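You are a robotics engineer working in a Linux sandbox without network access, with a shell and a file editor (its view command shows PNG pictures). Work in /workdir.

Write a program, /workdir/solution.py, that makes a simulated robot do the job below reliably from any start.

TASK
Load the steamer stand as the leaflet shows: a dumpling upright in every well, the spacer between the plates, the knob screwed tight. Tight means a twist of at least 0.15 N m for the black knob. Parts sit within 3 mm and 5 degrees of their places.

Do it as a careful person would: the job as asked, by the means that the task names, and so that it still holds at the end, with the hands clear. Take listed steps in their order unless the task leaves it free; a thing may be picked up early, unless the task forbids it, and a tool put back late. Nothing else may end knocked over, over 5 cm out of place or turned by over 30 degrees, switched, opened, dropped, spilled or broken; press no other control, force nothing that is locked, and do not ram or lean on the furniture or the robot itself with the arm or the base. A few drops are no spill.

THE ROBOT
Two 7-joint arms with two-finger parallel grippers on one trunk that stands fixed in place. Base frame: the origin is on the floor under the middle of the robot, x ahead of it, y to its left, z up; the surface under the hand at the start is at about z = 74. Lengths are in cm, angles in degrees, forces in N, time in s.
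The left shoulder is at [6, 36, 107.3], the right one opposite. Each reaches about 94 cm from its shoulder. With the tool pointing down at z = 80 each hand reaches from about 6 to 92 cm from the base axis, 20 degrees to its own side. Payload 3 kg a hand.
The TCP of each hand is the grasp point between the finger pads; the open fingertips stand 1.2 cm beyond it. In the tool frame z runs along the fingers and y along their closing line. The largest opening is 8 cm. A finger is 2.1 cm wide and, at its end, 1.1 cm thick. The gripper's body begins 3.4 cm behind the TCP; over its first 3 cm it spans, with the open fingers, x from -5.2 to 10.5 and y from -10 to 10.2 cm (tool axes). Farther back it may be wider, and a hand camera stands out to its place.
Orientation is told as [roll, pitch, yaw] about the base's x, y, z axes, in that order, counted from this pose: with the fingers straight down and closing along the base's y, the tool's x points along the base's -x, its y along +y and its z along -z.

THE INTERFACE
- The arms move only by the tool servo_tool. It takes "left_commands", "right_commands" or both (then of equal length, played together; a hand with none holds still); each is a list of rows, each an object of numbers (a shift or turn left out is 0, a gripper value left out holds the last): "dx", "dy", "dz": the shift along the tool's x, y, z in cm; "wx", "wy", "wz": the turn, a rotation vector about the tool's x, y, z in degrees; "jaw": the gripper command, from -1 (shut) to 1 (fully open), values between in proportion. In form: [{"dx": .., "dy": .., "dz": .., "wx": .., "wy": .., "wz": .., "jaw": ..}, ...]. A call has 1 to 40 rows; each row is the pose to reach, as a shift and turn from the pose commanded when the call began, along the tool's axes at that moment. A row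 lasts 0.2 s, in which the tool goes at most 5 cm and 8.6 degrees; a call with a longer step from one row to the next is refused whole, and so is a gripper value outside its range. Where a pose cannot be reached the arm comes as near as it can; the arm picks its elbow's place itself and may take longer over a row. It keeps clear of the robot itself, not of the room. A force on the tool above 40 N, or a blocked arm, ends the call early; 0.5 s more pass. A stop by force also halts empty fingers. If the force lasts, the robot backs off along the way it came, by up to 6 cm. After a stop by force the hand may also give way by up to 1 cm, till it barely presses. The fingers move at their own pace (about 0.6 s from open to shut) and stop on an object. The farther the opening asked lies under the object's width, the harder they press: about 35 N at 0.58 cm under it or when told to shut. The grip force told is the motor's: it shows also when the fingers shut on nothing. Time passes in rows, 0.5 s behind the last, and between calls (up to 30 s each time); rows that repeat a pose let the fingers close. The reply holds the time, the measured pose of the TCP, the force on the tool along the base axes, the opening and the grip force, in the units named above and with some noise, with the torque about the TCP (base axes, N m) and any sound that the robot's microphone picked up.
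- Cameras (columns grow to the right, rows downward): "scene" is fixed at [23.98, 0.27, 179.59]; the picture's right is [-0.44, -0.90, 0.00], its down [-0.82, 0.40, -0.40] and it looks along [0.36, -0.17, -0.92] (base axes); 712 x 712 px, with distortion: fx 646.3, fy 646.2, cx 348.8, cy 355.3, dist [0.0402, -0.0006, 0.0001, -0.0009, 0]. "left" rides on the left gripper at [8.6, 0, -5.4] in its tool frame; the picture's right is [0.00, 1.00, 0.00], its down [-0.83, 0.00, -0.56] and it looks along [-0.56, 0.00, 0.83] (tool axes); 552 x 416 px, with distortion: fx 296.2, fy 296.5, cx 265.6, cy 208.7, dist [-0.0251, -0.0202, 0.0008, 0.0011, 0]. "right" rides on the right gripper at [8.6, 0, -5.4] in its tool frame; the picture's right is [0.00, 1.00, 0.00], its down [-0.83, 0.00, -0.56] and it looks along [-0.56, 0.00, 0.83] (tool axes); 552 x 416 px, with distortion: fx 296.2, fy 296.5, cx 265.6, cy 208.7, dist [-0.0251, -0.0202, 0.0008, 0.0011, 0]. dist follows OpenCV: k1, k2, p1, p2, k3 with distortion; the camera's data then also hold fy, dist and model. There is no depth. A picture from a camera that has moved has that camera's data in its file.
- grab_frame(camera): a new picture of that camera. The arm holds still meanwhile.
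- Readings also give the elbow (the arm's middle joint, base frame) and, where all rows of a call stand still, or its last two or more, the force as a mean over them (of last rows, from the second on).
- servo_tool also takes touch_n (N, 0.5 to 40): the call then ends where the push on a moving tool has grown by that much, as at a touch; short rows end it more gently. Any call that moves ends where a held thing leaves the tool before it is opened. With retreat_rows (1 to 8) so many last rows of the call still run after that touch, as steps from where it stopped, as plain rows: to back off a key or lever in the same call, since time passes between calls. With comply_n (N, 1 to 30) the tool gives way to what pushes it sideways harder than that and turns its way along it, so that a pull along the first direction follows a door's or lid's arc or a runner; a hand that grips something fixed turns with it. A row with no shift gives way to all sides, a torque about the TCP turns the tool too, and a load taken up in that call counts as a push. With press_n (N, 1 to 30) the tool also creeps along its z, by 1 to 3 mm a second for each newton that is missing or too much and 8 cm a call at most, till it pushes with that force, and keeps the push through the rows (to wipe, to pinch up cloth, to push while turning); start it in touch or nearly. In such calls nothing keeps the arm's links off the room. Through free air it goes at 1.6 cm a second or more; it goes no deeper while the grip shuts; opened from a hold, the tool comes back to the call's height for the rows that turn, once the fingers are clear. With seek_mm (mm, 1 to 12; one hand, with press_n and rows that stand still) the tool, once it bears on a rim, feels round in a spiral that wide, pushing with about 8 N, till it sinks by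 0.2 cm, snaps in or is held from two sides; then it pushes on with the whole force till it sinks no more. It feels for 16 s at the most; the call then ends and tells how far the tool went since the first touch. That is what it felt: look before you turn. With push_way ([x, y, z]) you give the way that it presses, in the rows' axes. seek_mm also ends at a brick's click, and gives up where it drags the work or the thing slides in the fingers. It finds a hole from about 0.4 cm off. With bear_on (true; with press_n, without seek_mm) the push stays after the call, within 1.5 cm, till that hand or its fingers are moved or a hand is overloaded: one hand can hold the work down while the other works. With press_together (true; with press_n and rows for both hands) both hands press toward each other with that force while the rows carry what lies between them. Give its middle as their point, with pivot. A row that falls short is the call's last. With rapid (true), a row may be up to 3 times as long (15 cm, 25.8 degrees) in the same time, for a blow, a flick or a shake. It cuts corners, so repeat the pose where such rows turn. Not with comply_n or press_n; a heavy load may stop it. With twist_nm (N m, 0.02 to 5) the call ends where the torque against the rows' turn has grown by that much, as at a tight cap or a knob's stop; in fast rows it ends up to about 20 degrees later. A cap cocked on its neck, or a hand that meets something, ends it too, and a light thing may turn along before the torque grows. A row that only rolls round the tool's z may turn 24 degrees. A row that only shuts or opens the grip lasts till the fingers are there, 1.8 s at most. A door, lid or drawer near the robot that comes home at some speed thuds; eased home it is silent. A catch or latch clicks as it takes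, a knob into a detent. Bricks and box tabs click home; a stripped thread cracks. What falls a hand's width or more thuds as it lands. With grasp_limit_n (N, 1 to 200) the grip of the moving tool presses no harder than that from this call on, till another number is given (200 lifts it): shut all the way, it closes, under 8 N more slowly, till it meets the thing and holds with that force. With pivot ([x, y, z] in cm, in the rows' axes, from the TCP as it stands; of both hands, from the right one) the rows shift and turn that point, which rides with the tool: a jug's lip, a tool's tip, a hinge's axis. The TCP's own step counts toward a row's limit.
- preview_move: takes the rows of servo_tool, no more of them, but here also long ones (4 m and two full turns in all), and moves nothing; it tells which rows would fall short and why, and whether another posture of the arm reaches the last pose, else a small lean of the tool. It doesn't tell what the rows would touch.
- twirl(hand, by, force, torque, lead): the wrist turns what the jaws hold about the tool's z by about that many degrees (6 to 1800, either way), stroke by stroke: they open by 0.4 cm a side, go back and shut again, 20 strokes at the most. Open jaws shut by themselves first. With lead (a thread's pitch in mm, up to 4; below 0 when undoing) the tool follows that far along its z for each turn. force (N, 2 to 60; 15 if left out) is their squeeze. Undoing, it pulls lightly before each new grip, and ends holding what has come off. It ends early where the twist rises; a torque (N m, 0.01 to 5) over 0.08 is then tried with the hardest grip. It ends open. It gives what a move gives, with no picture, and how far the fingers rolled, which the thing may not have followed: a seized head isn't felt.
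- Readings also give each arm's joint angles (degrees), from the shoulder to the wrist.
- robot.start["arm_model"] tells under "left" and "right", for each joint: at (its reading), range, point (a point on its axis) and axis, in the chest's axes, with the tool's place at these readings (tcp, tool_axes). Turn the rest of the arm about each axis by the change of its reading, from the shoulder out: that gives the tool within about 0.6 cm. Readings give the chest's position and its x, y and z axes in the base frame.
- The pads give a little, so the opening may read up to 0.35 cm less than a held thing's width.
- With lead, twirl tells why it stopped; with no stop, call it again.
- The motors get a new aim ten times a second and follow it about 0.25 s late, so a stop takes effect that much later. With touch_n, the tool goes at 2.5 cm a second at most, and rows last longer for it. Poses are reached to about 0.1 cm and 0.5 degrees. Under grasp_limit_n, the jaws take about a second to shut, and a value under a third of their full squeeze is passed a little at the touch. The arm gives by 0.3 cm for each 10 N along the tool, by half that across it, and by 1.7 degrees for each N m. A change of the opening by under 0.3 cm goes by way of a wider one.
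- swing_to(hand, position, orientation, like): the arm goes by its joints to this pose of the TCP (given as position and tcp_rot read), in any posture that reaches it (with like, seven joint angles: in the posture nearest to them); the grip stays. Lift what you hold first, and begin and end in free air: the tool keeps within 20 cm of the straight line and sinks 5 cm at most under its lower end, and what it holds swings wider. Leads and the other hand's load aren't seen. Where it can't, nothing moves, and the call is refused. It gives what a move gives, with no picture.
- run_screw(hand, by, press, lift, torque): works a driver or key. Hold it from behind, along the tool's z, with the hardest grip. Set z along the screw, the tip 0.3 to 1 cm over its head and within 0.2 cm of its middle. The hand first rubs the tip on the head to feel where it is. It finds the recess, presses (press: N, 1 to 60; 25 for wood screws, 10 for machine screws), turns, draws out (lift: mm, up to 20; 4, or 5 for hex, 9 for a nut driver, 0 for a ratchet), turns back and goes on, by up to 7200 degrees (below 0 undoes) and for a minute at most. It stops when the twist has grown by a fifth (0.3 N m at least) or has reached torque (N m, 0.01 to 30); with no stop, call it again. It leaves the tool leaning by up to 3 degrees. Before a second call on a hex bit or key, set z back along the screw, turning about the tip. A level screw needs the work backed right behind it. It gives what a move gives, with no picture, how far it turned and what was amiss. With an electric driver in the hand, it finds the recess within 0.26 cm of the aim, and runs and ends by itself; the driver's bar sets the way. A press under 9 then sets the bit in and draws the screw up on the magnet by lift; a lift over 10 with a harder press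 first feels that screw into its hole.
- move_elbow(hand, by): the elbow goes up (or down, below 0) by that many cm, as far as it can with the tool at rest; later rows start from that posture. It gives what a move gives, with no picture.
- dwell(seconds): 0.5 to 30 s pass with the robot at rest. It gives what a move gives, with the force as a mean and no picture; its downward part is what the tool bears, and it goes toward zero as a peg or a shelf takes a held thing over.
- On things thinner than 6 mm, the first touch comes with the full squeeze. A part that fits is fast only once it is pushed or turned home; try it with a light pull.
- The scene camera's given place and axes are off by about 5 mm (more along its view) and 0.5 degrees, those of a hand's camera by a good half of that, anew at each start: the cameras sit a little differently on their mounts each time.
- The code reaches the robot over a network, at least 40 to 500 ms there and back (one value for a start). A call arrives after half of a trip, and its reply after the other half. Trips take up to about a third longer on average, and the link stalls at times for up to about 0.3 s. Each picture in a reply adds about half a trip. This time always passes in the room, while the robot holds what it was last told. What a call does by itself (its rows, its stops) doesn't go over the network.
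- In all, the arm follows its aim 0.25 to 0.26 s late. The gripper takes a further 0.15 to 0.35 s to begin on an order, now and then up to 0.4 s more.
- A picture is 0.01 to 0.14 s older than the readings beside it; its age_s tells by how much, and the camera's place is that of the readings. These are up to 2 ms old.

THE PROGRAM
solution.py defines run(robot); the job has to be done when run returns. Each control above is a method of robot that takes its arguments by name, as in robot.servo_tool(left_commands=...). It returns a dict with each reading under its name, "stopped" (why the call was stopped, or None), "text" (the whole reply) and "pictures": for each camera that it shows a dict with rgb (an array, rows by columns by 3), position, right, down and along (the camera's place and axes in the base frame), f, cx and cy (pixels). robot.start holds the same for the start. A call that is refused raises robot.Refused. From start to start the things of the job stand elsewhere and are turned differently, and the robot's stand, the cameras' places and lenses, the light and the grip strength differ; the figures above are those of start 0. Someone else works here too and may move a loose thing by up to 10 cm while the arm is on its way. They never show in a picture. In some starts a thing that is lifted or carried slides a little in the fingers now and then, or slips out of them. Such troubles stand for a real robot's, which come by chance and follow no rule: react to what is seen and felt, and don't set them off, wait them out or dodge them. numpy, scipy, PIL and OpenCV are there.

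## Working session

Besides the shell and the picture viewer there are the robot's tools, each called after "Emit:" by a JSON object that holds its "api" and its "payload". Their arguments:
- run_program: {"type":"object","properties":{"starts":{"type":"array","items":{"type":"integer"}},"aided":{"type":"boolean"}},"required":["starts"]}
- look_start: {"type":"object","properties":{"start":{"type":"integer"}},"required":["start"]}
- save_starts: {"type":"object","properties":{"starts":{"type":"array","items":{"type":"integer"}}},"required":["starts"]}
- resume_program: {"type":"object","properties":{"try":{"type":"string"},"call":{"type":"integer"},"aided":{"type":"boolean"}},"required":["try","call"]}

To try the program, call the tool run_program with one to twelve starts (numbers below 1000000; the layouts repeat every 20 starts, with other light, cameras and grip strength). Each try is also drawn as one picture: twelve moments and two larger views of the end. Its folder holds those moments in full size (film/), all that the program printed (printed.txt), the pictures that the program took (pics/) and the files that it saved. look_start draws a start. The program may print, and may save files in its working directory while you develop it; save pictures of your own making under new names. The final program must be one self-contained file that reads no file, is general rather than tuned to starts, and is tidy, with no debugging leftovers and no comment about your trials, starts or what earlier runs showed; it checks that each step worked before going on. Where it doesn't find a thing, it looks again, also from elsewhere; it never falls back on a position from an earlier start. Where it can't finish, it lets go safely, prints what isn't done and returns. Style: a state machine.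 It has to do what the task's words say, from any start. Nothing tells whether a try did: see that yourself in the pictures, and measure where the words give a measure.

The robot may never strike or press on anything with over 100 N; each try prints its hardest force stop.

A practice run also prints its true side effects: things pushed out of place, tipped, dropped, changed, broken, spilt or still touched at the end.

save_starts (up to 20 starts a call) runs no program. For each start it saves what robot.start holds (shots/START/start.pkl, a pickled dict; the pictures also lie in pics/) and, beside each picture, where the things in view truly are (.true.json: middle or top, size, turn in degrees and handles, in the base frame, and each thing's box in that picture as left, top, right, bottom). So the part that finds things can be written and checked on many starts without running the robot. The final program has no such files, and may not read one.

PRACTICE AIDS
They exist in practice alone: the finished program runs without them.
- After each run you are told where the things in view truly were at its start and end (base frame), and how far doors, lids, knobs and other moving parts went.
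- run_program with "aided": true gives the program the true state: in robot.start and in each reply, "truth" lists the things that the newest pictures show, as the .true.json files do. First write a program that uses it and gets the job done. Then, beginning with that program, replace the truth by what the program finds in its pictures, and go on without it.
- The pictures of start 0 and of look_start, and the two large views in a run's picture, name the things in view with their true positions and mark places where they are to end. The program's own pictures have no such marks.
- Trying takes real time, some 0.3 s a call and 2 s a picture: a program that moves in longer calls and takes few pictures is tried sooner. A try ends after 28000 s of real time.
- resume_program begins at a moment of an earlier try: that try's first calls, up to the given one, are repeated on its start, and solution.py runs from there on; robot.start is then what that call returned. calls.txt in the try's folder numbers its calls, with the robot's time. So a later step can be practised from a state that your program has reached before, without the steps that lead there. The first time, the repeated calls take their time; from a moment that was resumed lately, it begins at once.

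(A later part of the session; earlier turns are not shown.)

```bash
cd /workdir && cat src/p4_job.py
```

```text
# ---------------------------------------------------------------- the job

SURVEY_STATIONS = ((0, 26), (12, 26), (-10, 26), (4, 19), (4, 36))  # ahead of the middle, to the hand's side
# Yaw from the outward direction, tilt, and the stand's place ahead of and beside the hand.
CALIBRATION_VIEWS = ((0, 0, 0, 0), (-80, 0, 4, -8), (-80, 22, -5, 8), (0, -10, 12, 0), (80, 22, -5, -8), (80, 0, 4, 8))
ON_ROD = (1, 1, 0.1, 0, 1, 1)
LOOSELY_ON_ROD = (1, 1, 1, 0, 3, 3)


@dataclass(eq=False)
class Part:
    kind: Kind
    pose: np.ndarray

    def body(self):
        return self.kind.body + np.r_[self.pose[:3], 0]


class Job:
    """The state machine: each state is a method that checks its own outcome and returns the next state."""

    def __init__(self, robot):
        readings = dict(robot.start)
        self.left, self.right = self.arms = Arm(robot, readings, 'left'), Arm(robot, readings, 'right')
        self.level = TABLE_GUESS
        self.stand = None     # its place on the board
        self.tiers = []       # the yaws of the plates on it
        self.filled = set()   # (tier, well) of the dumplings in it
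        self.spacer_on = self.knob_on = self.tight = False
        self.strokes = 0      # on the knob
        self.loose = []       # the parts that are still on the board
        self.scenery = None   # spheres on the outline of whatever else stands on the table
        self.board = None     # the outline round the parts as they were found
        self.offset = None    # of the carried part's underside, in the tool frame
        self.origin = None    # where the carried part was taken
        self.tilt = None      # of the hand when the carried part is upright

    # ------------------------------------------------------------ what is where

    def top(self):
        """The uppermost of stand and plates."""
        if not self.tiers:
            return Part(STAND, upright(self.stand))
        return Part(PLATE, upright(self.stand + UP * TIER_SEATS[len(self.tiers) - 1], self.tiers[-1]))

    def well(self, tier, well):
        return self.stand + WELL_CIRCLE * heading(self.tiers[tier] + 120 * well) + UP * (TIER_SEATS[tier] + WELL_FLOOR)

    def wanted(self):
        return {PLATE: 2 - len(self.tiers), KNOB: 1 - self.knob_on, SPACER: 1 - self.spacer_on,
                DUMPLING: 6 - len(self.filled)}

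    def obstacles(self, place):
        """Spheres for all that the hand must keep clear of while it works on a part at this place."""
        parts = self.loose + [Part(DUMPLING, self.well(*well)) for well in self.filled]
        if span(place, self.stand) > 1.2:
            parts += [Part(STAND, self.stand)] + [Part(SPACER, self.stand + UP * SPACER_SEAT)] * self.spacer_on
        bodies = [part.body() for part in parts if np.linalg.norm(part.pose[:3] - place[:3]) > 1.2]
        for seat in TIER_SEATS[:len(self.tiers)]:
            plate = Part(PLATE, self.stand + UP * seat)
            if np.linalg.norm(plate.pose - place[:3]) > 1.2:
                in_well = span(place, self.stand) < PLATE.radius and abs(place[2] - plate.pose[2]) < 1.5
                bodies.append(plate.body()[-1:] if in_well else plate.body())
        return np.vstack(bodies + [self.scenery])

    def free_spot(self, kind, near, arms, reach, room):
        """The nearest place on the board with room round it, within reach of these arms."""
        others = [part for part in self.loose + [self.top()] if span(part.pose, near) > 0.5]
        cells = grid(near, 30, 40)[::2, ::2].reshape(-1, 2)
        for x, y in cells[np.argsort(np.linalg.norm(cells - near[:2], axis=1))]:
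            if (cv2.pointPolygonTest(self.board, (x, y), True) > min(kind.radius, STAND.radius)
                    and all(span((x, y), arm.shoulder) < reach for arm in arms)
                    and all(span((x, y), part.pose) > part.kind.radius + room for part in others)):
                return np.array([x, y, self.level])
        raise Setback(f'there is no free place for the {kind.name}')

    # ------------------------------------------------------------ looking

    def look_over_table(self):
        """Finds the stand and the parts still to be loaded, from as many places as that takes."""
        middle = 55 if self.stand is None else self.stand[0] - 3
        cells, views = grid((middle + 12, 0), 42, 68), []
        for ahead, aside in SURVEY_STATIONS:
            for arm in self.arms:
                arm.open(8)
                arm.go(np.array([middle + ahead, arm.side * aside, self.level + 38]), 0, 10)
                views.append(arm.look())
                if arm.wood is None:
                    arm.wood = views[-1].wood = views[-1].wood_tone(cells, self.level)
            complete = self.take_stock(views, cells)
            if complete and (self.scenery is not None or len(views) > 2):
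                break
        for arm in self.arms:
            self.park(arm)
        if self.stand is None:
            raise Setback('the stand is not in view')
        if self.scenery is None:
            self.map_scenery(views, cells)

    def take_stock(self, views, cells):
        """Takes the best spots of each kind for the parts; tells whether all are there."""
        def spots(kind, height):
            found = [spot for view in views for spot in view.spots(kind, cells, height)]
            return [place for score, place in sorted(found, key=lambda spot: -spot[0]) if score > 0.6]

        top = self.top() if self.tiers else Part(STAND, UP * self.level)
        places = [place for place in spots(top.kind, top.pose[2]) if not self.tiers or span(place, self.stand) < 12]
        if places:
            self.stand = places[0] * FLAT + UP * self.level
        elif self.stand is None:
            return False
        self.loose = []
        for kind, count in self.wanted().items():
            for place in spots(kind, self.level) if count else ():
                apart = all(span(place, part.pose) > kind.radius + part.kind.radius - 1
                            for part in self.loose + [self.top()])
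                if apart and sum(part.kind is kind for part in self.loose) < count:
                    self.loose.append(Part(kind, upright(place)))
        return bool(places) and len(self.loose) == sum(self.wanted().values())

    def map_scenery(self, views, cells):
        """Whatever stands on the table besides the parts counts as a tall obstacle."""
        masks = [view.colours(cells, self.level) for view in views]
        seen, ground, blue = (np.any([mask[name] for mask in masks], axis=0) for name in ('seen', 'ground', 'blue'))
        table = cv2.fillConvexPoly(np.zeros(ground.shape, np.uint8), cv2.convexHull(cv2.findNonZero(np.uint8(ground))), 1)
        other = ring_mean(seen & ~ground & (blue | (table > 0)), 0, 1.25) > 0.95
        parts = self.loose + [self.top()]
        for part in parts:
            other &= np.linalg.norm(cells - part.pose[:2], axis=2) > part.kind.radius + 2
        outlines = cv2.findContours(np.uint8(other), cv2.RETR_EXTERNAL, cv2.CHAIN_APPROX_NONE)[0]
        self.scenery = np.array([[*cells[row, column], self.level + height, 2.2]
                                 for outline in outlines if len(outline) > 40
                                 for column, row in outline[::8, 0] for height in range(1, 27, 3)]).reshape(-1, 4)
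        rims = np.vstack([solid((part.kind.radius, 0), at=part.pose[:3]) for part in parts])
        self.board = cv2.convexHull(np.float32(rims[:, :2]))

    def sight(self, arm, part):
        """Measures a part on the board that was only spotted from afar."""
        view, kind = arm.look(), part.kind
        spots = view.spots(kind, grid(part.pose, kind.radius + 5, kind.radius + 5), self.level)
        for place in [place for _, place in spots if span(place, part.pose) < 2.5]:
            pose, score = measure(view, kind, upright(place))
            if score > 0.5:
                part.pose = pose
                return
        raise Setback(f'the {kind.name} is not where it was')

    def sight_stack(self, view):
        """Measures the stand's place and its top plate's yaw; returns how far it is from where it was thought to be."""
        top = self.top()
        slack = ON_ROD if self.tiers else ON_BOARD
        pose, score = measure(view, top.kind, top.pose, slack)
        if score < 0.6:
            for _, place in view.spots(top.kind, grid(top.pose, 20, 20), top.pose[2])[:1]:
                pose, score = measure(view, top.kind, upright(place, top.pose[3]), slack)
        if score < 0.6 or span(pose, top.pose) > 12:
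            raise Setback('the stand is not where it was')
        self.stand = pose[:3] * FLAT + UP * self.level
        if self.tiers:
            self.tiers[-1] += wrap(pose[3] - self.tiers[-1], 120)
        return span(pose, top.pose)

    def view_stack(self, arm):
        """Looks down on the stand until it is where it was last seen; returns that view."""
        for _ in range(5):
            yaw = arm.yaw if span(arm.position, self.stand) < 7 else arm.outward(self.stand)
            self.travel(arm, self.stand + heading(yaw), yaw, 10, extra=3 * len(self.tiers))
            view = arm.look()
            if self.sight_stack(view) < 0.2:
                return view
        raise Setback('the stand does not come to rest')

    def seat_of(self, view, well):
        """The pose of the dumpling in a well, or None where none stands there."""
        pose, score = measure(view, DUMPLING, upright(self.well(*well)), doubt=0.6)
        return pose if score > 0.35 else None

    # ------------------------------------------------------------ moving

    def rise(self, arm):
        if arm.position[2] < self.level + TRAVEL - 1:
            arm.go(arm.position * FLAT + UP * (self.level + TRAVEL), step=2.5)

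    def travel(self, arm, place, yaw, tilt, extra=0.0):
        """Goes over a place, high enough to carry anything over the stand."""
        self.rise(arm)
        arm.go(place[:3] * FLAT + UP * (self.level + TRAVEL + extra), yaw, tilt, step=3 if arm.load else 4)

    def park(self, arm):
        place = arm.shoulder * FLAT + [32, arm.side * 7, self.level + 28]
        if np.linalg.norm(arm.position - place) > 2:
            self.rise(arm)
            arm.go(place, 0, 0)

    def other(self, arm):
        return self.right if arm is self.left else self.left

    def use(self, arm):
        """Takes the other arm out of this one's way."""
        self.park(self.other(arm))
        return arm

    def arm_for(self, part):
        return self.left if part.pose[1] > self.stand[1] else self.right

    def grip_point(self, kind, place, yaw, tilt):
        return place[:3] + UP * kind.grip_height(tilt) + heading(yaw) * 0.2 * (tilt > 45)

    def strains(self, arm, kind, place, tilt, yaws):
        obstacles = self.obstacles(place)
        return np.array([strain(arm, self.grip_point(kind, place, yaw, tilt), yaw, tilt, kind.gape, obstacles)
                         for yaw in yaws])

    def plan(self, arm, part, goal, tilts):
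        """The yaw to take a part with and a tilt that also serves at the goal, or None."""
        best, least = None, np.inf
        here, there = arm.yaws(part.pose), arm.yaws(goal)
        turns = there - here[:, None]
        detours = abs(turns) / 1000
        if len(goal) > 3:
            detours[abs(wrap(part.pose[3] + turns - goal[3], 120)) > 5] = np.inf
        for rank, tilt in enumerate(tilts):
            total = self.strains(arm, part.kind, part.pose, tilt, here) + 0.08 * rank
            total += (self.strains(arm, part.kind, goal, tilt, there) + detours).min(axis=1)
            if total.min() < least:
                best, least = (here[total.argmin()], tilt), total.min()
        return best

    def best_yaw(self, arm, goal, yaws=None):
        """The yaw to put the carried part down with."""
        yaws = arm.yaws(goal) if yaws is None else yaws
        total = self.strains(arm, arm.load, goal, self.tilt, yaws) + abs(yaws - arm.yaw) / 1000
        if not np.isfinite(total).any():
            raise Setback(f'the hand has no room to put the {arm.load.name} in its place')
        return yaws[total.argmin()]

    def aim(self, goal, yaw):
        """Where the TCP is when the carried part stands at the goal."""
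        return goal - attitude(yaw, self.tilt) @ self.offset

    def height_of_load(self, arm):
        return (arm.position + arm.axes @ self.offset)[2] - self.level

    # ------------------------------------------------------------ handling

    def grasp(self, arm, part, yaw, tilt):
        """Closes the fingers on a measured part, looking twice on the way down that it stays put."""
        kind = part.kind
        slack = ON_ROD if kind is PLATE and span(part.pose, self.stand) < 1 else ON_BOARD
        arm.open(kind.gape)
        if span(arm.position, part.pose) > 2 or abs(arm.tilt - tilt) + abs(arm.yaw - yaw) > 5:
            self.travel(arm, part.pose, yaw, tilt)
        arm.go(self.grip_point(kind, part.pose, yaw, tilt) + 5 * UP, yaw, tilt, step=2.5)
        pose, score = measure(arm.look(), kind, part.pose, slack)
        if score < 0.4 or span(pose, part.pose) > 0.4:
            raise Setback(f'the {kind.name} has moved')
        point = self.grip_point(kind, pose, yaw, tilt)
        arm.go(point, yaw, tilt, step=1, touch_n=5)
        arm.settle(point, tolerance=0.1)
        again, score = measure(arm.look(), kind, pose, slack)
        if score < 0.3 or span(again, pose) > 0.5:
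            raise Setback(f'the {kind.name} is not between the fingers')
        arm.grip(kind)
        part.pose, self.origin, self.tilt = pose, pose[:3], tilt
        self.offset = (pose[:3] - arm.position) @ arm.axes * [1, 0, 1]

    def take(self, arm, part, goal, tilts):
        """Measures a part on the board and grasps it so that it can go to the goal; tells whether there is a way."""
        grip = self.plan(arm, part, goal[:3], tilts)
        if grip:
            self.use(arm).open(part.kind.gape)
            self.travel(arm, part.pose, grip[0], min(grip[1], 15))
            self.sight(arm, part)
            grip = self.plan(arm, part, goal, tilts)
        if grip:
            self.grasp(arm, part, *grip)
            self.loose = [other for other in self.loose if other is not part]
        return bool(grip)

    def fetch(self, kind, goal, tilts):
        """Takes the handiest part of this kind; returns the arm and the part."""
        parts = [part for part in self.loose if part.kind is kind]
        if not parts:
            raise Setback(f'no {kind.name} is in view')
        parts.sort(key=lambda part: span(part.pose, self.arm_for(part).shoulder if kind is PLATE else self.stand))
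        for part in parts:
            if self.take(self.arm_for(part), part, goal, tilts):
                return self.arm_for(part), part
        arm = self.arm_for(parts[0])
        self.shift(arm, parts[0], self.free_spot(kind, parts[0].pose, [arm], 66, max(kind.radius + 2, 7)))
        raise Setback(f'the {kind.name} had to be brought to a better place first')

    def shift(self, arm, part, spot):
        """Moves a part to another place on the board."""
        if not self.take(arm, part, spot, part.kind.tilts):
            raise Setback(f'the hand cannot get at the {part.kind.name}')
        self.set_down(arm, spot)

    def set_down(self, arm, spot):
        if arm.load is STAND:
            yaw = arm.yaw
            arm.slide(0.7 if span(spot, self.origin) < 6 else 4.5, 0.7)
            arm.go(self.aim(spot, yaw) * FLAT + UP * arm.position[2], step=1)
            self.stand = spot
        else:
            yaw = self.best_yaw(arm, spot)
            self.travel(arm, self.aim(spot, yaw), yaw, self.tilt)
            arm.go(self.aim(spot, yaw) + 3 * UP, step=2)
        arm.slide(-self.height_of_load(arm) - 0.8, 0.25, touch_n=2)
        self.let_go(arm)

    def let_go(self, arm):
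        arm.open(arm.load.gape)
        self.rise(arm)

    def carry_to(self, arm, goal_of, yaws=None):
        """Carries a small part over its goal, looking until the stand is found at rest."""
        for _ in range(5):
            yaw = self.best_yaw(arm, goal_of(), yaws)
            self.travel(arm, self.aim(goal_of(), yaw), yaw, self.tilt)
            if self.sight_stack(arm.look()) < 0.5:
                return
        raise Setback('the stand does not come to rest')

    def thread(self, arm, depth):
        """Brings the carried part's bore at least this deep over the stud, feeling round if it meets the stud's end."""
        arm.settle(self.stand + UP * (STUD_TOP + 0.7), self.offset)
        arm.slide(-0.7 - depth - 0.6, 0.15, touch_n=3)
        if self.height_of_load(arm) > STUD_TOP - depth:
            arm.seek()
        if self.height_of_load(arm) > STUD_TOP - depth:
            raise Setback(f'the {arm.load.name} does not go onto the rod')

    def seat_dumpling(self, arm, well):
        goal = self.well(*well)
        if self.height_of_load(arm) > goal[2] - self.level + 3:
            arm.go(self.aim(goal, arm.yaw) + 2.5 * UP, step=2, touch_n=4)
        arm.settle(goal + UP, self.offset)
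        if not arm.slide(-1.7, 0.15, touch_n=1.2):
            raise Setback('the dumpling does not meet the well')
        self.filled.add(well)
        self.let_go(arm)

    def plate_in_hand(self, arm, offset, turn):
        """Measures the carried plate, given about how it is held; returns its offset and turn in the tool frame."""
        angles = Rotation.from_matrix(arm.axes @ turn).as_euler('zyx', degrees=True)
        pose, score = measure(arm.look(), PLATE, np.r_[arm.position + arm.axes @ offset, angles], LOOSELY_ON_ROD)
        if score < 0.5:
            raise Setback('the plate has slid in the fingers')
        return (pose[:3] - arm.position) @ arm.axes, arm.axes.T @ turn_of(pose).as_matrix()

    def watch_stand(self, watcher, before=None):
        """The stand's pose as the other hand sees it, which must be where it was before."""
        top = self.top()
        pose, score = measure(watcher.look(), top.kind, top.pose)
        if score < 0.4 or span(pose, top.pose) > 0.6 or (before is not None and span(pose, before) > 0.15):
            raise Setback('the stand has moved')
        return pose

    def mount_plate(self, tilts, wells_toward):
        """Puts a plate on the rod with a well toward a direction. The other hand watches the stand meanwhile."""
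        seat = TIER_SEATS[len(self.tiers)]
        arm, plate = self.fetch(PLATE, upright(self.stand + UP * seat, wells_toward), tilts)
        taken, turn = self.plate_in_hand(arm, self.offset, arm.axes.T @ turn_of(plate.pose).as_matrix())
        yaws = arm.yaws(self.stand)
        astray = wrap(plate.pose[3] + yaws - arm.yaw - wells_toward, 120)
        yaw = self.best_yaw(arm, self.stand + UP * seat, (yaws - astray)[abs(astray) <= 5])
        self.rise(arm)

        watcher = self.other(arm)
        watcher.go(self.stand + 28 * heading(100 * watcher.side) + 22 * UP, -80 * watcher.side, -15)
        watched = self.watch_stand(watcher)
        self.travel(arm, self.aim(self.stand, yaw), yaw, self.tilt)
        now, turn = self.plate_in_hand(arm, taken, turn)
        self.offset = self.offset + now - taken
        axes = arm.axes @ turn
        self.tilt = arm.tilt - np.degrees(np.arcsin(axes[:, 2] @ heading(yaw)))
        yaw = arm.yaw - wrap(bearing(axes[:, 0]) - wells_toward, 120)
        arm.go(self.aim(self.stand + UP * (STUD_TOP + 1.2), yaw), yaw, self.tilt)
        self.watch_stand(watcher, watched)

        self.thread(arm, 1.5)
        above = self.height_of_load(arm) - seat
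        if above > 1:
            arm.slide(0.6 - above, 0.4, touch_n=6)
        arm.slide(seat - self.height_of_load(arm) - 0.5, 0.15, touch_n=2.5)
        if abs(self.height_of_load(arm) - seat) > 0.6:
            raise Setback('the plate does not go down to its seat')
        self.tiers.append(wells_toward)
        self.let_go(arm)
        self.park(watcher)

    def check_top_plate(self, arm):
        view = self.view_stack(arm)
        pose, _ = measure(view, PLATE, self.top().pose, LOOSELY_ON_ROD)
        if abs(pose[2] - self.top().pose[2]) > 0.5:
            raise Setback('the plate is not on its seat')

    # ------------------------------------------------------------ the states

    def begin(self):
        for arm in self.arms:
            self.park(arm)
        self.look_over_table()
        return self.calibrate

    def calibrate(self):
        """Finds how each hand's camera sits on its mount, and the board's height, from views of the stand."""
        levels = []
        for arm in (self.right, self.left):
            self.use(arm).open(8)
            views = []
            for turn, tilt, ahead, aside in CALIBRATION_VIEWS:
                yaw = arm.outward(self.stand) + turn
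                self.travel(arm, self.stand - ahead * heading(yaw) - aside * heading(yaw + 90), yaw, tilt, extra=1)
                arm.slide(0, 1)
                views.append(arm.look())
                places = [place for _, place in views[-1].spots(STAND, grid(self.stand, 10, 10), self.level)]
                if not places or span(places[0], self.stand) > 2.5:
                    raise Setback('the stand has moved')
            pose, mount, score = fit(views, STAND.shape, upright(self.stand), (2, 2, 2, 0, 0, 0),
                                     (24, 12, 6, 3, 2, 2), MOUNT_SLACK)
            if score < 0.8:
                raise Setback('the views of the stand do not agree')
            levels.append(pose[2])
            arm.mount, self.stand = mount, pose[:3]
        self.level = self.stand[2] = np.mean(levels)
        for part in self.loose:
            part.pose[2] = self.level
        return self.make_room

    def make_room(self):
        """Moves the stand a little where it is too far for one hand or too close to another part."""
        far = max(span(self.stand, arm.shoulder) for arm in self.arms) > 76.5
        crowded = any(span(part.pose, self.stand) < PLATE.radius + part.kind.radius + (1 if part.kind is PLATE else 3)
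                      for part in self.loose)
        if far or crowded:
            arm = min(self.arms, key=lambda arm: span(arm.shoulder, self.stand))
            self.shift(arm, self.top(), self.free_spot(STAND, self.stand, self.arms, 75.5, PLATE.radius + 3.5))
        return self.lower_plate

    def lower_plate(self):
        if not self.tiers:
            self.view_stack(self.use(self.left))
            self.mount_plate((ROD_TILT,), self.right.outward(self.stand) + 60)
        self.check_top_plate(self.use(self.left))
        return self.dumplings

    def dumplings(self):
        """Puts one more dumpling into the top plate."""
        tier = len(self.tiers) - 1
        for well in [(tier, k) for k in range(3) if (tier, k) not in self.filled][:1]:
            arm, _ = self.fetch(DUMPLING, self.well(*well), DUMPLING.tilts)
            self.carry_to(arm, lambda: self.well(*well))
            self.seat_dumpling(arm, well)
        return self.check_wells

    def check_wells(self):
        """Sets right a dumpling that is off the middle of its well."""
        arm, tier = self.use(self.right), len(self.tiers) - 1
        view = self.view_stack(arm)
        for well in [well for well in self.filled if well[0] == tier]:
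            pose = self.seat_of(view, well)
            if pose is None:
                raise Setback('a dumpling does not stand in its well')
            if span(pose, self.well(*well)) > 0.25:
                part = Part(DUMPLING, pose)
                self.grasp(arm, part, *self.plan(arm, part, pose[:3], DUMPLING.tilts))
                arm.slide(1, 0.5)
                self.seat_dumpling(arm, well)
                return self.check_wells
        if len(self.filled) < 3 * len(self.tiers):
            return self.dumplings
        return self.knob if tier else self.spacer

    def spacer(self):
        if not self.spacer_on:
            arm, _ = self.fetch(SPACER, self.stand + UP * SPACER_RELEASE, SPACER.tilts)
            self.carry_to(arm, lambda: self.stand + UP * SPACER_RELEASE)
            self.thread(arm, 1.0)
            arm.slide(SPACER_RELEASE - self.height_of_load(arm), 0.4, touch_n=4)
            self.spacer_on = True
            self.let_go(arm)
        view = self.view_stack(self.use(self.right))
        pose, score = measure(view, SPACER, upright(self.stand + UP * SPACER_SEAT), (0.1, 0.1, 1, 0, 0, 0))
        if score < 0.4 or abs(pose[2] - self.level - SPACER_SEAT) > 0.5:
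            raise Setback('the spacer is not on its seat')
        return self.upper_plate

    def upper_plate(self):
        if len(self.tiers) < 2:
            self.view_stack(self.use(self.left))
            self.mount_plate(PLATE.tilts[:4], self.tiers[0] + STAGGER)
        self.check_top_plate(self.use(self.left))
        return self.stagger

    def stagger(self):
        """Turns the upper plate until its wells stand between those of the lower one."""
        error = wrap(self.tiers[1] - self.tiers[0] - STAGGER, 120)
        if abs(error) < 2:
            return self.dumplings
        arm, plate = self.use(self.left), self.top()
        self.grasp(arm, plate, *self.plan(arm, plate, plate.pose[:3], (0, -8)))
        arm.slide(0.3, 0.3)
        arm.go(arm.position, arm.yaw - error)
        arm.slide(-0.7, 0.15, touch_n=2.5)
        self.let_go(arm)
        return self.upper_plate

    def knob(self):
        """Sets the knob on the stud and turns it until its thread holds against a light pull."""
        arm, _ = self.fetch(KNOB, self.stand + UP * STUD_TOP, (0,))
        self.carry_to(arm, lambda: self.stand + UP * STUD_TOP, arm.yaws(self.stand)[-1:])
        self.thread(arm, 0.3)
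        arm.roll(STROKE, press_n=3)
        if not arm.slide(1.0, 0.1, touch_n=5):
            raise Setback('the thread of the knob has not caught')
        self.knob_on = True
        arm.open(KNOB.gape)
        return self.screw

    def screw(self):
        """One stroke on the knob. Once it is seated, the hand presses so that the stand does not turn along."""
        self.strokes += 1
        if self.strokes > MAX_STROKES:
            raise Setback('the knob does not get tight')
        arm = self.use(self.left)
        yaw = arm.yaws(self.stand)[-1]
        arm.open(KNOB.gape)
        if span(arm.position, self.stand) < 1.5:
            arm.slide(self.level + KNOB_GRIP + 1.5 - arm.position[2], 1)
            arm.roll(arm.yaw - yaw)
        else:
            self.travel(arm, self.stand, yaw, 0)
        if self.sight_stack(arm.look()) > 1:
            raise Setback('the stand has moved')
        arm.go(self.stand + UP * KNOB_GRIP, yaw, 0, step=1, touch_n=5)
        arm.settle(self.stand + UP * KNOB_GRIP, tolerance=0.1)
        arm.grip(KNOB)
        arm.load = None
        arm.roll(1, press_n=4)
        if arm.roll(STROKE, press_n=4, twist_nm=0.09):
            for push in range(12, 26, 2):
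                if not self.tight and arm.yaw > yaw - STROKE - 15:
                    arm.roll(5, pace=2.5, press_n=push, bear_on=True)
                    self.tight = arm.twist() > 1.6 * TIGHT_NM
        arm.open(KNOB.gape)
        return self.finish if self.tight else self.screw

    def finish(self):
        view = self.view_stack(self.use(self.left))
        measure(view, KNOB, upright(self.stand + UP * KNOB_SEAT), (0.1, 0.1, 1, 0, 0, 0))
        for k in range(3):
            self.seat_of(view, (1, k))
        for arm in self.arms:
            self.park(arm)
        print('The steamer stand is loaded and its knob is tight.')
        return None

    # ------------------------------------------------------------ setbacks

    def clear_hands(self):
        """Puts back what is held and takes both hands away."""
        for arm in sorted(self.arms, key=lambda arm: arm.load is not None):
            if arm.load:
                self.set_down(arm, self.origin)
            elif arm.position[2] < self.level + TRAVEL - 1:
                arm.open(min(max(arm.read('opening') + 1, 4), 5.2))
            self.park(arm)


def run(robot):
    job = Job(robot)
    state, setbacks, upset = job.begin, 0, False
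    while state and setbacks <= MAX_SETBACKS:
        try:
            if upset:
                job.clear_hands()
                job.look_over_table()
                upset = False
            state = state()
        except (Setback, robot.Refused) as trouble:
            print(f'{state.__name__}: {trouble}')
            setbacks, upset = setbacks + 1, True
```

```bash
cd /workdir && cat src/harness.py src/build.sh dev/lg dev/show.py; ls dev runs | head -120
```

```text
# ======== practice harness (not part of the final program)
import pickle, traceback, sys
np.set_printoptions(precision=2, suppress=True, linewidth=200)
_run = run
_LOG = None; _T = [0.0]; _TRUTH = [None]; _SHOTS = []
MAX_SETBACKS = 6
def _log(*a): print('%6.1f' % _T[0], *a, file=_LOG, flush=True)
def _near(name, p):
    ts = [t for t in _TRUTH[0] or [] if t['name'].endswith(name) and 'centre' in t]
    if not ts: return None
    return min(ts, key=lambda t: np.linalg.norm(np.r_[t['centre'][:2], t['foot_top_z'][0]] - p[:3]))
def _caller():
    return '/'.join(f.name for f in traceback.extract_stack() if f.filename == __file__ or 'solution' in f.filename if not f.name.startswith(('_', '<', 'run', 'servo', 'follow')))
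class _Proxy:
    def __init__(s, robot): s.r = robot; s.start = robot.start; s.Refused = robot.Refused; s.job = None
    def __getattr__(s, name):
        def _call(**kw):
            rep = getattr(s.r, name)(**kw)
            if 't' in rep: _T[0] = rep['t']
            if rep.get('truth') is not None: _TRUTH[0] = rep['truth']
            if name == 'grab_frame':
                c = kw['camera']; arm = getattr(s.job, c, None)
                _SHOTS.append((_caller(), c, dict(rep, t=_T[0], mount=arm.mount.copy() if arm else None, wood=arm.wood if arm else None, load=arm.load.name if arm and arm.load else None, state={k: v for k, v in s.job.left.readings.items() if k not in ('pictures', 'arm_model', 'truth')})))
                _log('PIC', len(_SHOTS) - 1, c, _caller())
            else:
                h = 'left' if 'left_commands' in kw or kw.get('hand') == 'left' or name == 'dwell' else 'right'
                extra = [x[:110] for x in rep['text'].split('\n') if not x.startswith(('t:', 'left_', 'right_', 'chest', 'left joints', 'right joints', 'stops so'))]
                arm = getattr(s.job, h); held = ''
                if arm.load and 'position' in str(rep.keys()):
                    p = np.array(rep[h + '_position']); t = _near(arm.load.name, p - [0, 0, 2.5])
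                    r = rep[h + '_tcp_rot']
                    if t: held = 'HELD %s tilt %s yaw %.0f' % ((np.array(t['centre']) - p) @ attitude(r[2], r[1], r[0]), t['tilt'], wrap(t['yaw'] - r[2]))
                if 'screw' in _caller() or 'finish' in _caller():
                    k, st = (_near(n, np.array(rep[h + '_position'])) for n in ('knob', 'stand'))
                    if k and st: held += ' REL %.0f stand %.0f z %.1f' % (wrap(k['yaw'] - st['yaw']), st['yaw'], k['foot_top_z'][0])
                _log(h[0], _caller(), rep[h + '_position'], rep[h + '_tcp_rot'], 'F', rep[h + '_contact_force'], 'Tz', rep[h + '_torque'][2], 'op', rep[h + '_opening'], 'ff', rep[h + '_finger_force'], 'J', np.int32(rep[h + '_joint angles']), 'E%.0f' % rep[h + '_elbow'][2], held, extra or '')
            return rep
        return _call
_measure = measure
def measure(view, kind, pose, *a, **k):
    out, score = _measure(view, kind, pose, *a, **k)
    t = _near(kind.name, out); s = ''
    if t: s = 'ERR %s yaw %.1f tilt %s' % (out[:3] - np.r_[t['centre'][:2], t['foot_top_z'][0]], wrap(out[3] - t['yaw'] - 90, 120) if kind is PLATE else 0, t['tilt'])
    _log('   MEAS', _caller().split('/')[-2], kind.name, out, 'score %.2f' % score, 'from guess %.2f' % span(out, pose), s)
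    return out, score
_init = Job.__init__
def _jobinit(self, robot): _init(self, robot); robot.job = self; _hook(self)
Job.__init__ = _jobinit
def _hook(job): pass
_sinit = Setback.__init__
def _setback(self, *a): _sinit(self, *a); _log('SETBACK', *a, _caller())
Setback.__init__ = _setback
_fit = fit
def fit(views, *a, **k):
    out = _fit(views, *a, **k)
    if len(views) > 1: _log('   CAL', out[0], out[1], out[2], (_near('stand', out[0]) or {}).get('centre'))
    return out
def run(robot):
    global _LOG
    _LOG = open('log.txt', 'w'); proxy = _Proxy(robot)
    try: _run(proxy)
    except Exception: traceback.print_exc(file=_LOG); print(traceback.format_exc()[-700:])
    finally:
        j = proxy.job
        _log('TRUTH', [(t['name'].split()[-1], t['centre'], t['yaw'], t['tilt']) for t in _TRUTH[0] or [] if 'tilt' in t])
        _log('END', j.stand, j.level, j.tiers, j.filled); _LOG.close(); pickle.dump(_SHOTS, open('shots.pkl', 'wb'))
#!/bin/bash
# usage: build.sh [final | extra harness files...]
cd /workdir/src
cat p1_model.py p2_vision.py p3_arm.py p4_job.py > sol.py
if [ "$1" = final ]; then cp sol.py ../solution.py; else cat sol.py harness.py "$@" > ../solution.py; fi
python -m pyflakes sol.py 2>/dev/null; python -c "import sol"
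#!/bin/bash
# lg RUN T0 T1 [width] : compact log
sed -e 's/lower_plate\/mount_plate/LP/; s/upper_plate\/mount_plate/UP/; s/fetch\/take\///; s/dumplings\//d\//; s/stopped in row \([0-9]*\) ([a-z]* hand)/STOP\1/; s/the force on the tool changed by as much as was asked; the commanded pose.*/touch/; s/the torque grew by the amount asked.*/torque/; s/, /,/g; s/  */ /g' /workdir/runs/$1/log.txt | { [ -n "$J" ] && cat || sed -e 's/ J \[[^]]*\] E[0-9]*//'; } | awk -v a=$2 -v b=$3 '$1>=a && $1<=b' | cut -c1-${4:-200}
import sys,pickle
from mont import *
def load(run): return pickle.load(open('/workdir/runs/%s/shots.pkl'%run,'rb'))
def show(S,idx,cols=4,out='a.png',scale=1.0):
    mont([S[i][2]['pictures'][S[i][1]]['rgb'][:,:,::-1] for i in idx],cols,out,scale,labels=['%d %s %s'%(i,S[i][0],S[i][1]) for i in idx])
if __name__=='__main__':
    S=load(sys.argv[1])
    if len(sys.argv)==2: print([(i,s[0],s[1][0]) for i,s in enumerate(S)])
    else: show(S,eval(sys.argv[2]),int(sys.argv[3]) if len(sys.argv)>3 else 3)
dev:
a.png
b.png
ba0.py
c.png
cols.py
corr3_left.npy
data.py
det.py
geo.py
lg
lib0.py
lib1.py
lib2.py
mont.py
mounts_left.pkl
prof.py
proto1.py
proto2.py
show.py
t1.py
t2.py
t3.py
t4.py
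t5.py
t6.py
t7.py
t8.py
t_cap.py
t_data.py
t_knob.py
tv.py

runs:
002_start3
003_start10
004_start3
005_start3
006_start3
007_start3
008_start3
009_start3
010_start3
011_start3
012_start3
015_start0
015_start1
015_start11
015_start13
015_start14
015_start2
015_start4
015_start5
015_start6
015_start7
015_start8
015_start9
016_start0
016_start1
016_start12
016_start13
016_start14
016_start2
016_start4
016_start5
016_start6
016_start7
016_start8
016_start9
017_start0
017_start3
018_start0
018_start3
019_start0
020_start0
021_start0
022_start0
023_start1
023_start10
023_start12
023_start13
023_start14
023_start2
023_start4
023_start5
023_start6
023_start7
023_start8
023_start9
```

```bash
cd /workdir && grep -n "SETBACK" runs/023_start*/log.txt | cut -c1-220; cat runs/023_start1/log.txt | awk '$2=="r"' | sed -e 's/F \[[^]]*\] Tz [^ ]* op [^ ]* ff [^ ]*//' | cut -c1-190 | awk 'NR%3==0' | head -90
```

```text
runs/023_start1/log.txt:331: 516.2 SETBACK the right hand did not get through: None dumplings/seat_dumpling/go
runs/023_start1/log.txt:333: 519.8 SETBACK the dumpling slipped out of the fingers clear_hands/set_down/travel/go
runs/023_start1/log.txt:360: 563.2 SETBACK the right hand did not get through: None dumplings/seat_dumpling/go
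runs/023_start1/log.txt:387: 611.0 SETBACK the dumpling slipped out of the fingers dumplings/carry_to/travel/rise/go
runs/023_start1/log.txt:409: 646.9 SETBACK the dumpling slipped out of the fingers dumplings/carry_to/travel/rise/go
runs/023_start1/log.txt:435: 688.8 SETBACK the right hand did not get through: None dumplings/seat_dumpling/go
runs/023_start1/log.txt:468: 746.8 SETBACK the right hand did not get through: None dumplings/seat_dumpling/go
runs/023_start12/log.txt:127: 192.6 SETBACK the dumpling has moved dumplings/fetch/take/grasp
runs/023_start12/log.txt:282: 421.0 SETBACK the dumpling slipped out of the fingers dumplings/carry_to/travel/rise/go
runs/023_start12/log.txt:333: 495.8 SETBACK the dumpling slipped out of the fingers dumplings/carry_to/travel/rise/go
runs/023_start14/log.txt:512: 760.5 SETBACK the knob does not get tight screw
runs/023_start14/log.txt:525: 782.7 SETBACK the knob does not get tight screw
runs/023_start14/log.txt:532: 792.8 SETBACK the knob does not get tight screw
runs/023_start14/log.txt:539: 802.9 SETBACK the knob does not get tight screw
runs/023_start14/log.txt:546: 813.0 SETBACK the knob does not get tight screw
runs/023_start14/log.txt:553: 823.2 SETBACK the knob does not get tight screw
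runs/023_start14/log.txt:560: 833.3 SETBACK the knob does not get tight screw
runs/023_start4/log.txt:75: 115.8 SETBACK the plate had to be brought to a better place first lower_plate/mount_plate/fetch
runs/023_start4/log.txt:108: 173.3 SETBACK the plate had to be brought to a better place first lower_plate/mount_plate/fetch
runs/023_start4/log.txt:141: 230.1 SETBACK the plate had to be brought to a better place first lower_plate/mount_plate/fetch
runs/023_start4/log.txt:176: 287.0 SETBACK the plate had to be brought to a better place first lower_plate/mount_plate/fetch
runs/023_start4/log.txt:209: 343.2 SETBACK the plate had to be brought to a better place first lower_plate/mount_plate/fetch
runs/023_start4/log.txt:244: 399.8 SETBACK the plate had to be brought to a better place first lower_plate/mount_plate/fetch
runs/023_start4/log.txt:280: 455.4 SETBACK the plate had to be brought to a better place first lower_plate/mount_plate/fetch
runs/023_start5/log.txt:129: 189.3 SETBACK the dumpling has moved dumplings/fetch/take/grasp
runs/023_start5/log.txt:183: 276.4 SETBACK the dumpling slipped out of the fingers dumplings/carry_to/travel/rise/go
runs/023_start5/log.txt:206: 315.7 SETBACK the dumpling slipped out of the fingers dumplings/carry_to/travel/go
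runs/023_start5/log.txt:345: 522.5 SETBACK the dumpling slipped out of the fingers dumplings/carry_to/travel/rise/go
runs/023_start5/log.txt:425: 639.0 SETBACK the dumpling slipped out of the fingers dumplings/carry_to/travel/go
runs/023_start5/log.txt:483: 728.5 SETBACK the knob does not go onto the rod knob/thread
runs/023_start5/log.txt:698:1075.7 SETBACK the knob does not get tight screw
runs/023_start6/log.txt:105: 170.7 SETBACK the dumpling slipped out of the fingers dumplings/carry_to/travel/rise/go
runs/023_start6/log.txt:383: 589.0 SETBACK the knob does not go onto the rod knob/thread
runs/023_start6/log.txt:598: 948.2 SETBACK the knob does not get tight screw
runs/023_start6/log.txt:610: 971.3 SETBACK the knob does not get tight screw
runs/023_start6/log.txt:617: 981.9 SETBACK the knob does not get tight screw
runs/023_start6/log.txt:624: 992.7 SETBACK the knob does not get tight screw
runs/023_start6/log.txt:631:1004.2 SETBACK the knob does not get tight screw
runs/023_start7/log.txt:211: 329.3 SETBACK the plate has moved upper_plate/mount_plate/fetch/take/grasp
runs/023_start8/log.txt:212: 318.0 SETBACK the plate has moved upper_plate/mount_plate/fetch/take/grasp
runs/023_start8/log.txt:561: 849.1 SETBACK the knob does not get tight screw
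runs/023_start8/log.txt:574: 874.0 SETBACK the knob does not get tight screw
runs/023_start8/log.txt:581: 885.9 SETBACK the knob does not get tight screw
runs/023_start8/log.txt:588: 898.0 SETBACK the knob does not get tight screw
runs/023_start8/log.txt:595: 910.0 SETBACK the knob does not get tight screw
runs/023_start8/log.txt:602: 921.9 SETBACK the knob does not get tight screw
runs/023_start9/log.txt:520: 811.9 SETBACK the knob does not get tight screw
runs/023_start9/log.txt:532: 834.0 SETBACK the knob does not get tight screw
runs/023_start9/log.txt:539: 845.2 SETBACK the knob does not get tight screw
runs/023_start9/log.txt:546: 856.4 SETBACK the knob does not get tight screw
runs/023_start9/log.txt:553: 868.0 SETBACK the knob does not get tight screw
runs/023_start9/log.txt:560: 879.8 SETBACK the knob does not get tight screw
runs/023_start9/log.txt:567: 891.3 SETBACK the knob does not get tight screw
  16.3 r begin/look_over_table/go [66.89, -26.06, 112.56] [0.0, 10.0, 0.0]  J [ 2 17  7 85  0 87  9] E135  
  31.0 r calibrate/slide [60.91, 2.03, 92.95] [0.1, 0.0, 34.7]  J [ 19  30  16  98 -10  52   6] E131  
  38.0 r calibrate/travel/go [58.47, -7.13, 93.03] [0.3, 21.7, -45.4]  J [ 15  22   9 109  20  57  57] E133  
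  43.8 r calibrate/slide [50.85, -4.82, 93.07] [0.0, -9.9, 35.0]  J [ 18   8  16 134  -4  27   3] E137  
  50.9 r calibrate/travel/go [69.56, 1.68, 93.15] [-0.1, 0.0, 114.7]  J [ 14  45  23  75 -18  62 -75] E124  
 111.0 r lower_plate/mount_plate/go [55.86, -25.76, 96.98] [0.0, -15.3, 80.2]  J [  7   0   0 136  22  41 -88] E139  
 152.5 r dumplings/fetch/take/travel/go [46.24, -26.2, 97.28] [0.0, -8.3, 108.5]  J [  19  -14   -7  149    8   45 -103] E140  
 162.3 r dumplings/fetch/take/grasp/go [53.27, -12.34, 77.5] [-0.2, -14.7, -163.2]  J [  25   32    0  119    3   43 -173] E130  
 168.8 r dumplings/carry_to/travel/rise/go [53.17, -12.1, 92.69] [0.3, -14.6, -163.3]  J [  25   15    0  119    2   60 -171] E136 HELD [-0.01 -0.05  0.61] tilt 0 yaw 170 
 184.2 r dumplings/seat_dumpling/go [60.33, 6.72, 82.54] [0.1, -15.0, -41.8]  J [ 73  51 -38  94  20  43  73] E122 HELD [ 0.01 -0.04  0.56] tilt 0 yaw 170 
 189.3 r dumplings/seat_dumpling/slide [60.53, 6.85, 80.01] [0.1, -15.0, -41.8]  J [ 72  53 -36  92  21  41  73] E121 HELD [0.05 0.01 0.51] tilt 1 yaw 170 ['stopped in row 9 (right hand): th
 194.6 r check_wells/view_stack/travel/go [61.74, 1.5, 95.57] [-0.1, 9.8, -41.7]  J [ 58  34 -33  92  30  64  56] E130  
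 207.3 r dumplings/fetch/take/grasp/go [64.86, -14.02, 77.59] [0.1, -14.9, 60.2]  J [ 29  38  -8 113  41  21 -74] E127  
 213.7 r dumplings/carry_to/travel/rise/go [64.78, -14.26, 92.47] [0.0, -15.1, 60.3]  J [ 36  20 -18 117  29  34 -63] E134 HELD [0.03 0.06 0.69] tilt 0 yaw -150 
 224.2 r dumplings/seat_dumpling/settle [57.19, -0.68, 81.25] [-0.2, -15.0, 74.7]  J [ 40  32  -5 117  34  21 -69] E129 HELD [-0.    0.04  0.67] tilt 0 yaw -150 
 229.0 r dumplings/seat_dumpling/let_go/open [57.24, -0.54, 80.08] [-0.2, -15.0, 74.7]  J [ 40  34  -5 116  35  20 -70] E129  
 238.6 r dumplings/fetch/take/travel/go [64.78, -22.21, 92.56] [0.3, 14.9, 3.5]  J [ 40  31 -32 100  19  69  -3] E131  
 245.9 r dumplings/fetch/take/grasp/settle [64.66, -21.84, 77.65] [-0.1, 14.9, 3.4]  J [ 37  46 -26  99  26  56  -6] E124  
 254.0 r dumplings/carry_to/travel/go [65.28, -0.07, 92.79] [0.2, 15.0, 1.8]  J [ 46  45 -24  73  24  79  16] E124 HELD [-0.2  -0.03  0.66] tilt 1 yaw 117 
 263.1 r dumplings/seat_dumpling/settle [65.06, 0.03, 81.16] [-0.1, 15.3, 1.7]  J [ 45  55 -22  74  27  69  14] E119 HELD [-0.21 -0.03  0.63] tilt 0 yaw 117 
 267.7 r dumplings/seat_dumpling/let_go/open [65.16, 0.07, 80.13] [-0.1, 15.3, 1.7]  J [ 45  56 -22  73  27  69  14] E119  
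 275.4 r spacer/fetch/take/open [61.97, 2.0, 95.54] [0.1, 10.1, 1.6]  J [ 52  36 -24  84  20  71  20] E128  
 283.8 r spacer/fetch/take/grasp/go [76.82, -14.0, 77.16] [-0.2, -0.1, 7.2]  J [ 33  60 -23  72  26  51  -2] E116  
 289.5 r spacer/carry_to/travel/rise/go [76.95, -14.02, 92.53] [0.3, 0.0, 7.2]  J [ 36  47 -27  74  22  63   0] E123 HELD [-0.05  0.01  1.03] tilt 1 yaw -97 
 296.3 r spacer/thread/settle [60.91, 2.1, 90.73] [-0.2, -0.1, 24.5]  J [ 55  33 -24  98  16  50   0] E129 HELD [-0.08 -0.03  1.13] tilt 0 yaw -98 
 304.2 r spacer/let_go/open [61.01, 2.09, 84.98] [-0.2, -0.1, 24.5]  J [ 53  39 -21  98  18  45   0] E127  
 312.8 r upper_plate/use/park/go [38.22, -43.12, 103.05] [-0.3, 0.1, 0.3]  J [ 25 -45 -37 158 -28  64  11] E134  
 418.8 r dumplings/fetch/take/open [37.99, -43.02, 103.05] [0.1, 0.0, 0.0]  J [ 23 -45 -35 158 -27  63  10] E134  
 428.2 r dumplings/fetch/take/grasp/go [53.74, -22.01, 82.26] [0.4, 0.2, 166.3]  J [ 136  -34 -124  133  -51   36 -114] E131  
 435.5 r dumplings/fetch/take/grasp/grip [53.87, -21.75, 77.37] [-0.3, 0.1, 166.7]  J [ 142  -41 -132  130  -60   34 -109] E127  
 445.0 r dumplings/seat_dumpling/go [56.1, 4.54, 87.9] [0.2, 0.1, 138.8]  J [ 163  -59 -111  101  -61   66  -65] E121 HELD [-0.04 -0.05  0.4 ] tilt 0 yaw 60 
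 448.6 r dumplings/seat_dumpling/settle [56.25, 4.55, 86.7] [0.2, 0.1, 138.8]  J [ 163  -61 -111  100  -63   66  -65] E120 HELD [-0.07 -0.01  0.4 ] tilt 0 yaw 60 
 453.5 r dumplings/seat_dumpling/let_go/open [56.2, 4.51, 85.68] [0.2, 0.1, 138.8]  J [ 163  -62 -111  100  -64   65  -64] E119  
 461.9 r dumplings/fetch/take/travel/go [52.53, -31.62, 92.3] [-0.1, -0.2, 155.6]  J [  96  -58  -88  137  -66   68 -106] E124  
 468.9 r dumplings/fetch/take/grasp/settle [53.13, -30.82, 77.44] [0.3, 0.1, 156.1]  J [ 111  -63 -112  133  -83   56  -98] E119  
 477.8 r dumplings/carry_to/travel/go [61.03, -2.08, 92.54] [0.0, 0.0, 81.6]  J [ 156  -52 -111  100  -53   66  -19] E124 HELD [0.02 0.03 0.64] tilt 0 yaw -115 
 484.7 r dumplings/seat_dumpling/settle [60.8, -2.15, 86.75] [0.1, -0.1, 81.6]  J [ 158  -56 -115  101  -58   62  -17] E122 HELD [ 0.05 -0.01  0.65] tilt 0 yaw -115 
 489.2 r dumplings/seat_dumpling/let_go/open [60.85, -2.21, 85.91] [0.0, -0.1, 81.6]  J [ 158  -57 -116  101  -59   61  -17] E121  
 497.6 r dumplings/fetch/take/travel/go [65.3, -33.71, 92.64] [0.0, 0.1, 32.7]  J [113 -80 -87 110 -80  88  12] E113  
 504.9 r dumplings/fetch/take/grasp/settle [64.99, -33.05, 77.36] [0.0, 0.1, 32.7]  J [ 117  -81 -106  110  -87   72   13] E110  
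 513.8 r dumplings/carry_to/travel/go [64.02, 3.6, 92.48] [0.0, -0.3, 35.4]  J [163 -82 -90  83 -82  90  32] E112 HELD [-0.06 -0.05  0.38] tilt 1 yaw -48 ['right hand out of reach, approache
 522.5 r clear_hands/park/go [37.85, -42.8, 103.01] [-0.1, -0.4, 0.0]  J [ 60 -83 -59 154 -59  96  38] E115  
 536.9 r look_over_table/park/go [38.03, -43.12, 103.35] [-0.1, -0.2, -0.5]  J [ 60 -81 -59 153 -58  95  38] E116  
 545.2 r dumplings/fetch/take/grasp/open [64.19, -21.09, 92.2] [0.2, 0.0, 44.3]  J [126 -73 -92 109 -75  82  10] E116  
 554.8 r dumplings/fetch/take/grasp/grip [64.68, -21.17, 77.27] [0.0, 0.1, 43.9]  J [ 131  -82 -106  107  -86   72   12] E109  
 563.2 r dumplings/seat_dumpling/go [64.29, 3.5, 92.39] [-0.2, -0.4, 45.3]  J [163 -79 -92  83 -79  88  21] E113 HELD [-0.08  0.06  0.39] tilt 1 yaw -45 ['right hand out of reach, approached
 571.9 r clear_hands/set_down/slide [64.58, -21.05, 77.34] [0.1, 0.2, 44.0]  J [ 131  -82 -106  107  -87   72   12] E109 HELD [-0.05  0.02  0.34] tilt 1 yaw -45 ['stopped in row 14 (right ha
 578.5 r clear_hands/park/go [38.04, -42.78, 103.03] [0.0, 0.1, 0.4]  J [ 60 -81 -59 154 -58  94  37] E116  
 590.8 r look_over_table/park/go [37.87, -42.88, 103.14] [-0.2, -0.1, -0.1]  J [ 59 -81 -59 154 -58  94  37] E116  
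 600.4 r dumplings/fetch/take/grasp/go [64.6, -21.24, 82.47] [0.1, 0.1, 44.5]  J [ 129  -78 -102  108  -82   74   11] E112  
 608.0 r dumplings/fetch/take/grasp/grip [64.59, -21.11, 77.29] [0.1, -0.3, 44.5]  J [ 131  -80 -107  107  -86   70   12] E110  
 618.0 r look_over_table/open [38.03, -42.84, 103.05] [-0.1, 0.3, -0.2]  J [ 59 -79 -59 154 -57  93  37] E117  
 629.2 r dumplings/fetch/take/open [37.73, -42.84, 102.97] [0.2, 0.2, 0.1]  J [ 58 -79 -58 154 -57  93  36] E117  
 640.4 r dumplings/fetch/take/grasp/go [67.11, -24.51, 77.25] [0.1, 0.2, 40.5]  J [ 130  -80 -107  103  -84   70   10] E110  
 646.9 r dumplings/carry_to/travel/rise/go [67.17, -24.59, 91.97] [-0.2, 0.1, 40.6]  J [126 -70 -95 105 -72  80   9] E117 HELD [ 0.21 -0.42 15.57] tilt 124 yaw 19 ['stopped in row 9 (right h
 656.8 r look_over_table/go [57.59, -25.79, 113.17] [-0.1, 9.8, -0.1]  J [113 -47 -77 104 -39  95  42] E130  
 670.1 r dumplings/fetch/take/travel/go [67.36, -24.89, 92.5] [0.0, 0.0, 40.5]  J [126 -69 -96 104 -71  79   8] E118  
 678.2 r dumplings/fetch/take/grasp/settle [67.14, -24.79, 77.39] [0.1, 0.2, 40.5]  J [ 131  -78 -109  103  -82   68   10] E111  
 686.3 r dumplings/carry_to/travel/go [64.44, 3.38, 92.63] [0.1, -0.1, 44.8]  J [163 -80 -91  83 -80  89  21] E112 HELD [ 0.09 -0.45  1.03] tilt 125 yaw 19 ['right hand out of reach, approac
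 694.3 r clear_hands/set_down/go [67.19, -24.77, 80.26] [0.1, 0.0, 40.5]  J [ 128  -83 -101  104  -86   77   10] E109 HELD [ 0.05 -0.39  0.96] tilt 125 yaw 20 
 701.4 r clear_hands/set_down/let_go/rise/go [67.13, -24.78, 92.48] [-0.1, 0.0, 40.5]  J [126 -73 -93 105 -74  82   9] E116  
 711.1 r look_over_table/go [57.28, -26.36, 113.2] [-0.3, 9.9, -0.4]  J [113 -51 -76 105 -42  98  44] E129  
 724.1 r dumplings/fetch/take/travel/go [67.44, -24.83, 92.44] [0.0, -0.3, 40.3]  J [126 -72 -94 104 -74  81   9] E117  
 732.9 r dumplings/fetch/take/grasp/go [67.04, -24.8, 77.31] [-0.3, 0.2, 40.9]  J [ 130  -81 -107  103  -85   71   10] E110  
 739.0 r dumplings/fetch/take/grasp/grip [67.06, -24.77, 77.31] [-0.3, 0.2, 40.9]  J [ 130  -81 -107  103  -85   71   10] E110  
 746.8 r dumplings/seat_dumpling/go [64.61, 3.26, 92.42] [-0.1, -0.4, 44.6]  J [163 -80 -91  83 -81  89  22] E112 HELD [ 0.05 -0.46  0.92] tilt 125 yaw 19 ['right hand out of reach, approach
```

```bash
cd /workdir && for s in 1 5 6 12 2 7 8 9 10 13 14; do echo "== $s"; grep -E "HELD|SETBACK the dumpling slipped" runs/023_start$s/log.txt | python3 -c "
import sys,re
prev=None
for l in sys.stdin:
    if 'SETBACK' in l: print('   ',l.strip()[:100]); prev=None; continue
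    m=re.search(r'HELD \[([^\]]*)\] tilt (\S+) yaw (\S+)',l); v=[float(x) for x in m.group(1).split()]; t=float(l[:6]); c=l[7:].split()[1]
    if prev and t-prev[0]<9 and 'take' not in c and max(abs(a-b) for a,b in zip(v,prev[1]))>0.2: print('   ',t,c,prev[1],'->',v,'tilt',m.group(2),'z',re.search(r'\[([^\]]*)\]',l).group(1))
    prev=(t,v)
"; done | cut -c1-190
```

```text
== 1
    519.8 clear_hands/set_down/travel/go [-0.06, 0.08, 0.42] -> [-5.93, 9.79, 15.88] tilt 0 z 65.06, -32.63, 92.72
    519.8 SETBACK the dumpling slipped out of the fingers clear_hands/set_down/travel/go
    611.0 SETBACK the dumpling slipped out of the fingers dumplings/carry_to/travel/rise/go
    646.9 SETBACK the dumpling slipped out of the fingers dumplings/carry_to/travel/rise/go
== 5
    172.1 dumplings/seat_dumpling/go [-0.16, -0.05, 0.7] -> [-0.27, -0.03, 1.03] tilt 0 z 66.47, 10.49, 82.57
    276.4 SETBACK the dumpling slipped out of the fingers dumplings/carry_to/travel/rise/go
    315.7 dumplings/carry_to/travel/go [-0.29, -0.02, 0.71] -> [-1.24, -7.44, 13.41] tilt 2 z 71.37, 3.79, 92.3
    315.7 SETBACK the dumpling slipped out of the fingers dumplings/carry_to/travel/go
    422.5 spacer/carry_to/travel/go [0.48, -0.07, 1.45] -> [0.57, 0.04, 1.66] tilt 1 z 66.76, 5.69, 92.55
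    522.5 SETBACK the dumpling slipped out of the fingers dumplings/carry_to/travel/rise/go
    639.0 dumplings/carry_to/travel/go [-0.03, -0.03, 0.62] -> [-0.71, 1.0, 7.57] tilt 0 z 67.55, -0.56, 92.68
    639.0 SETBACK the dumpling slipped out of the fingers dumplings/carry_to/travel/go
    716.3 knob/carry_to/travel/go [0.06, 0.04, 0.7] -> [0.02, 0.02, 1.07] tilt 0 z 66.52, 5.91, 92.67
== 6
    170.7 SETBACK the dumpling slipped out of the fingers dumplings/carry_to/travel/rise/go
    575.5 knob/carry_to/travel/go [0.08, -0.0, 0.53] -> [0.12, 0.06, 0.79] tilt 0 z 61.39, 7.5, 92.79
== 12
    421.0 SETBACK the dumpling slipped out of the fingers dumplings/carry_to/travel/rise/go
    495.8 SETBACK the dumpling slipped out of the fingers dumplings/carry_to/travel/rise/go
== 2
== 7
== 8
== 9
== 10
== 13
== 14
```

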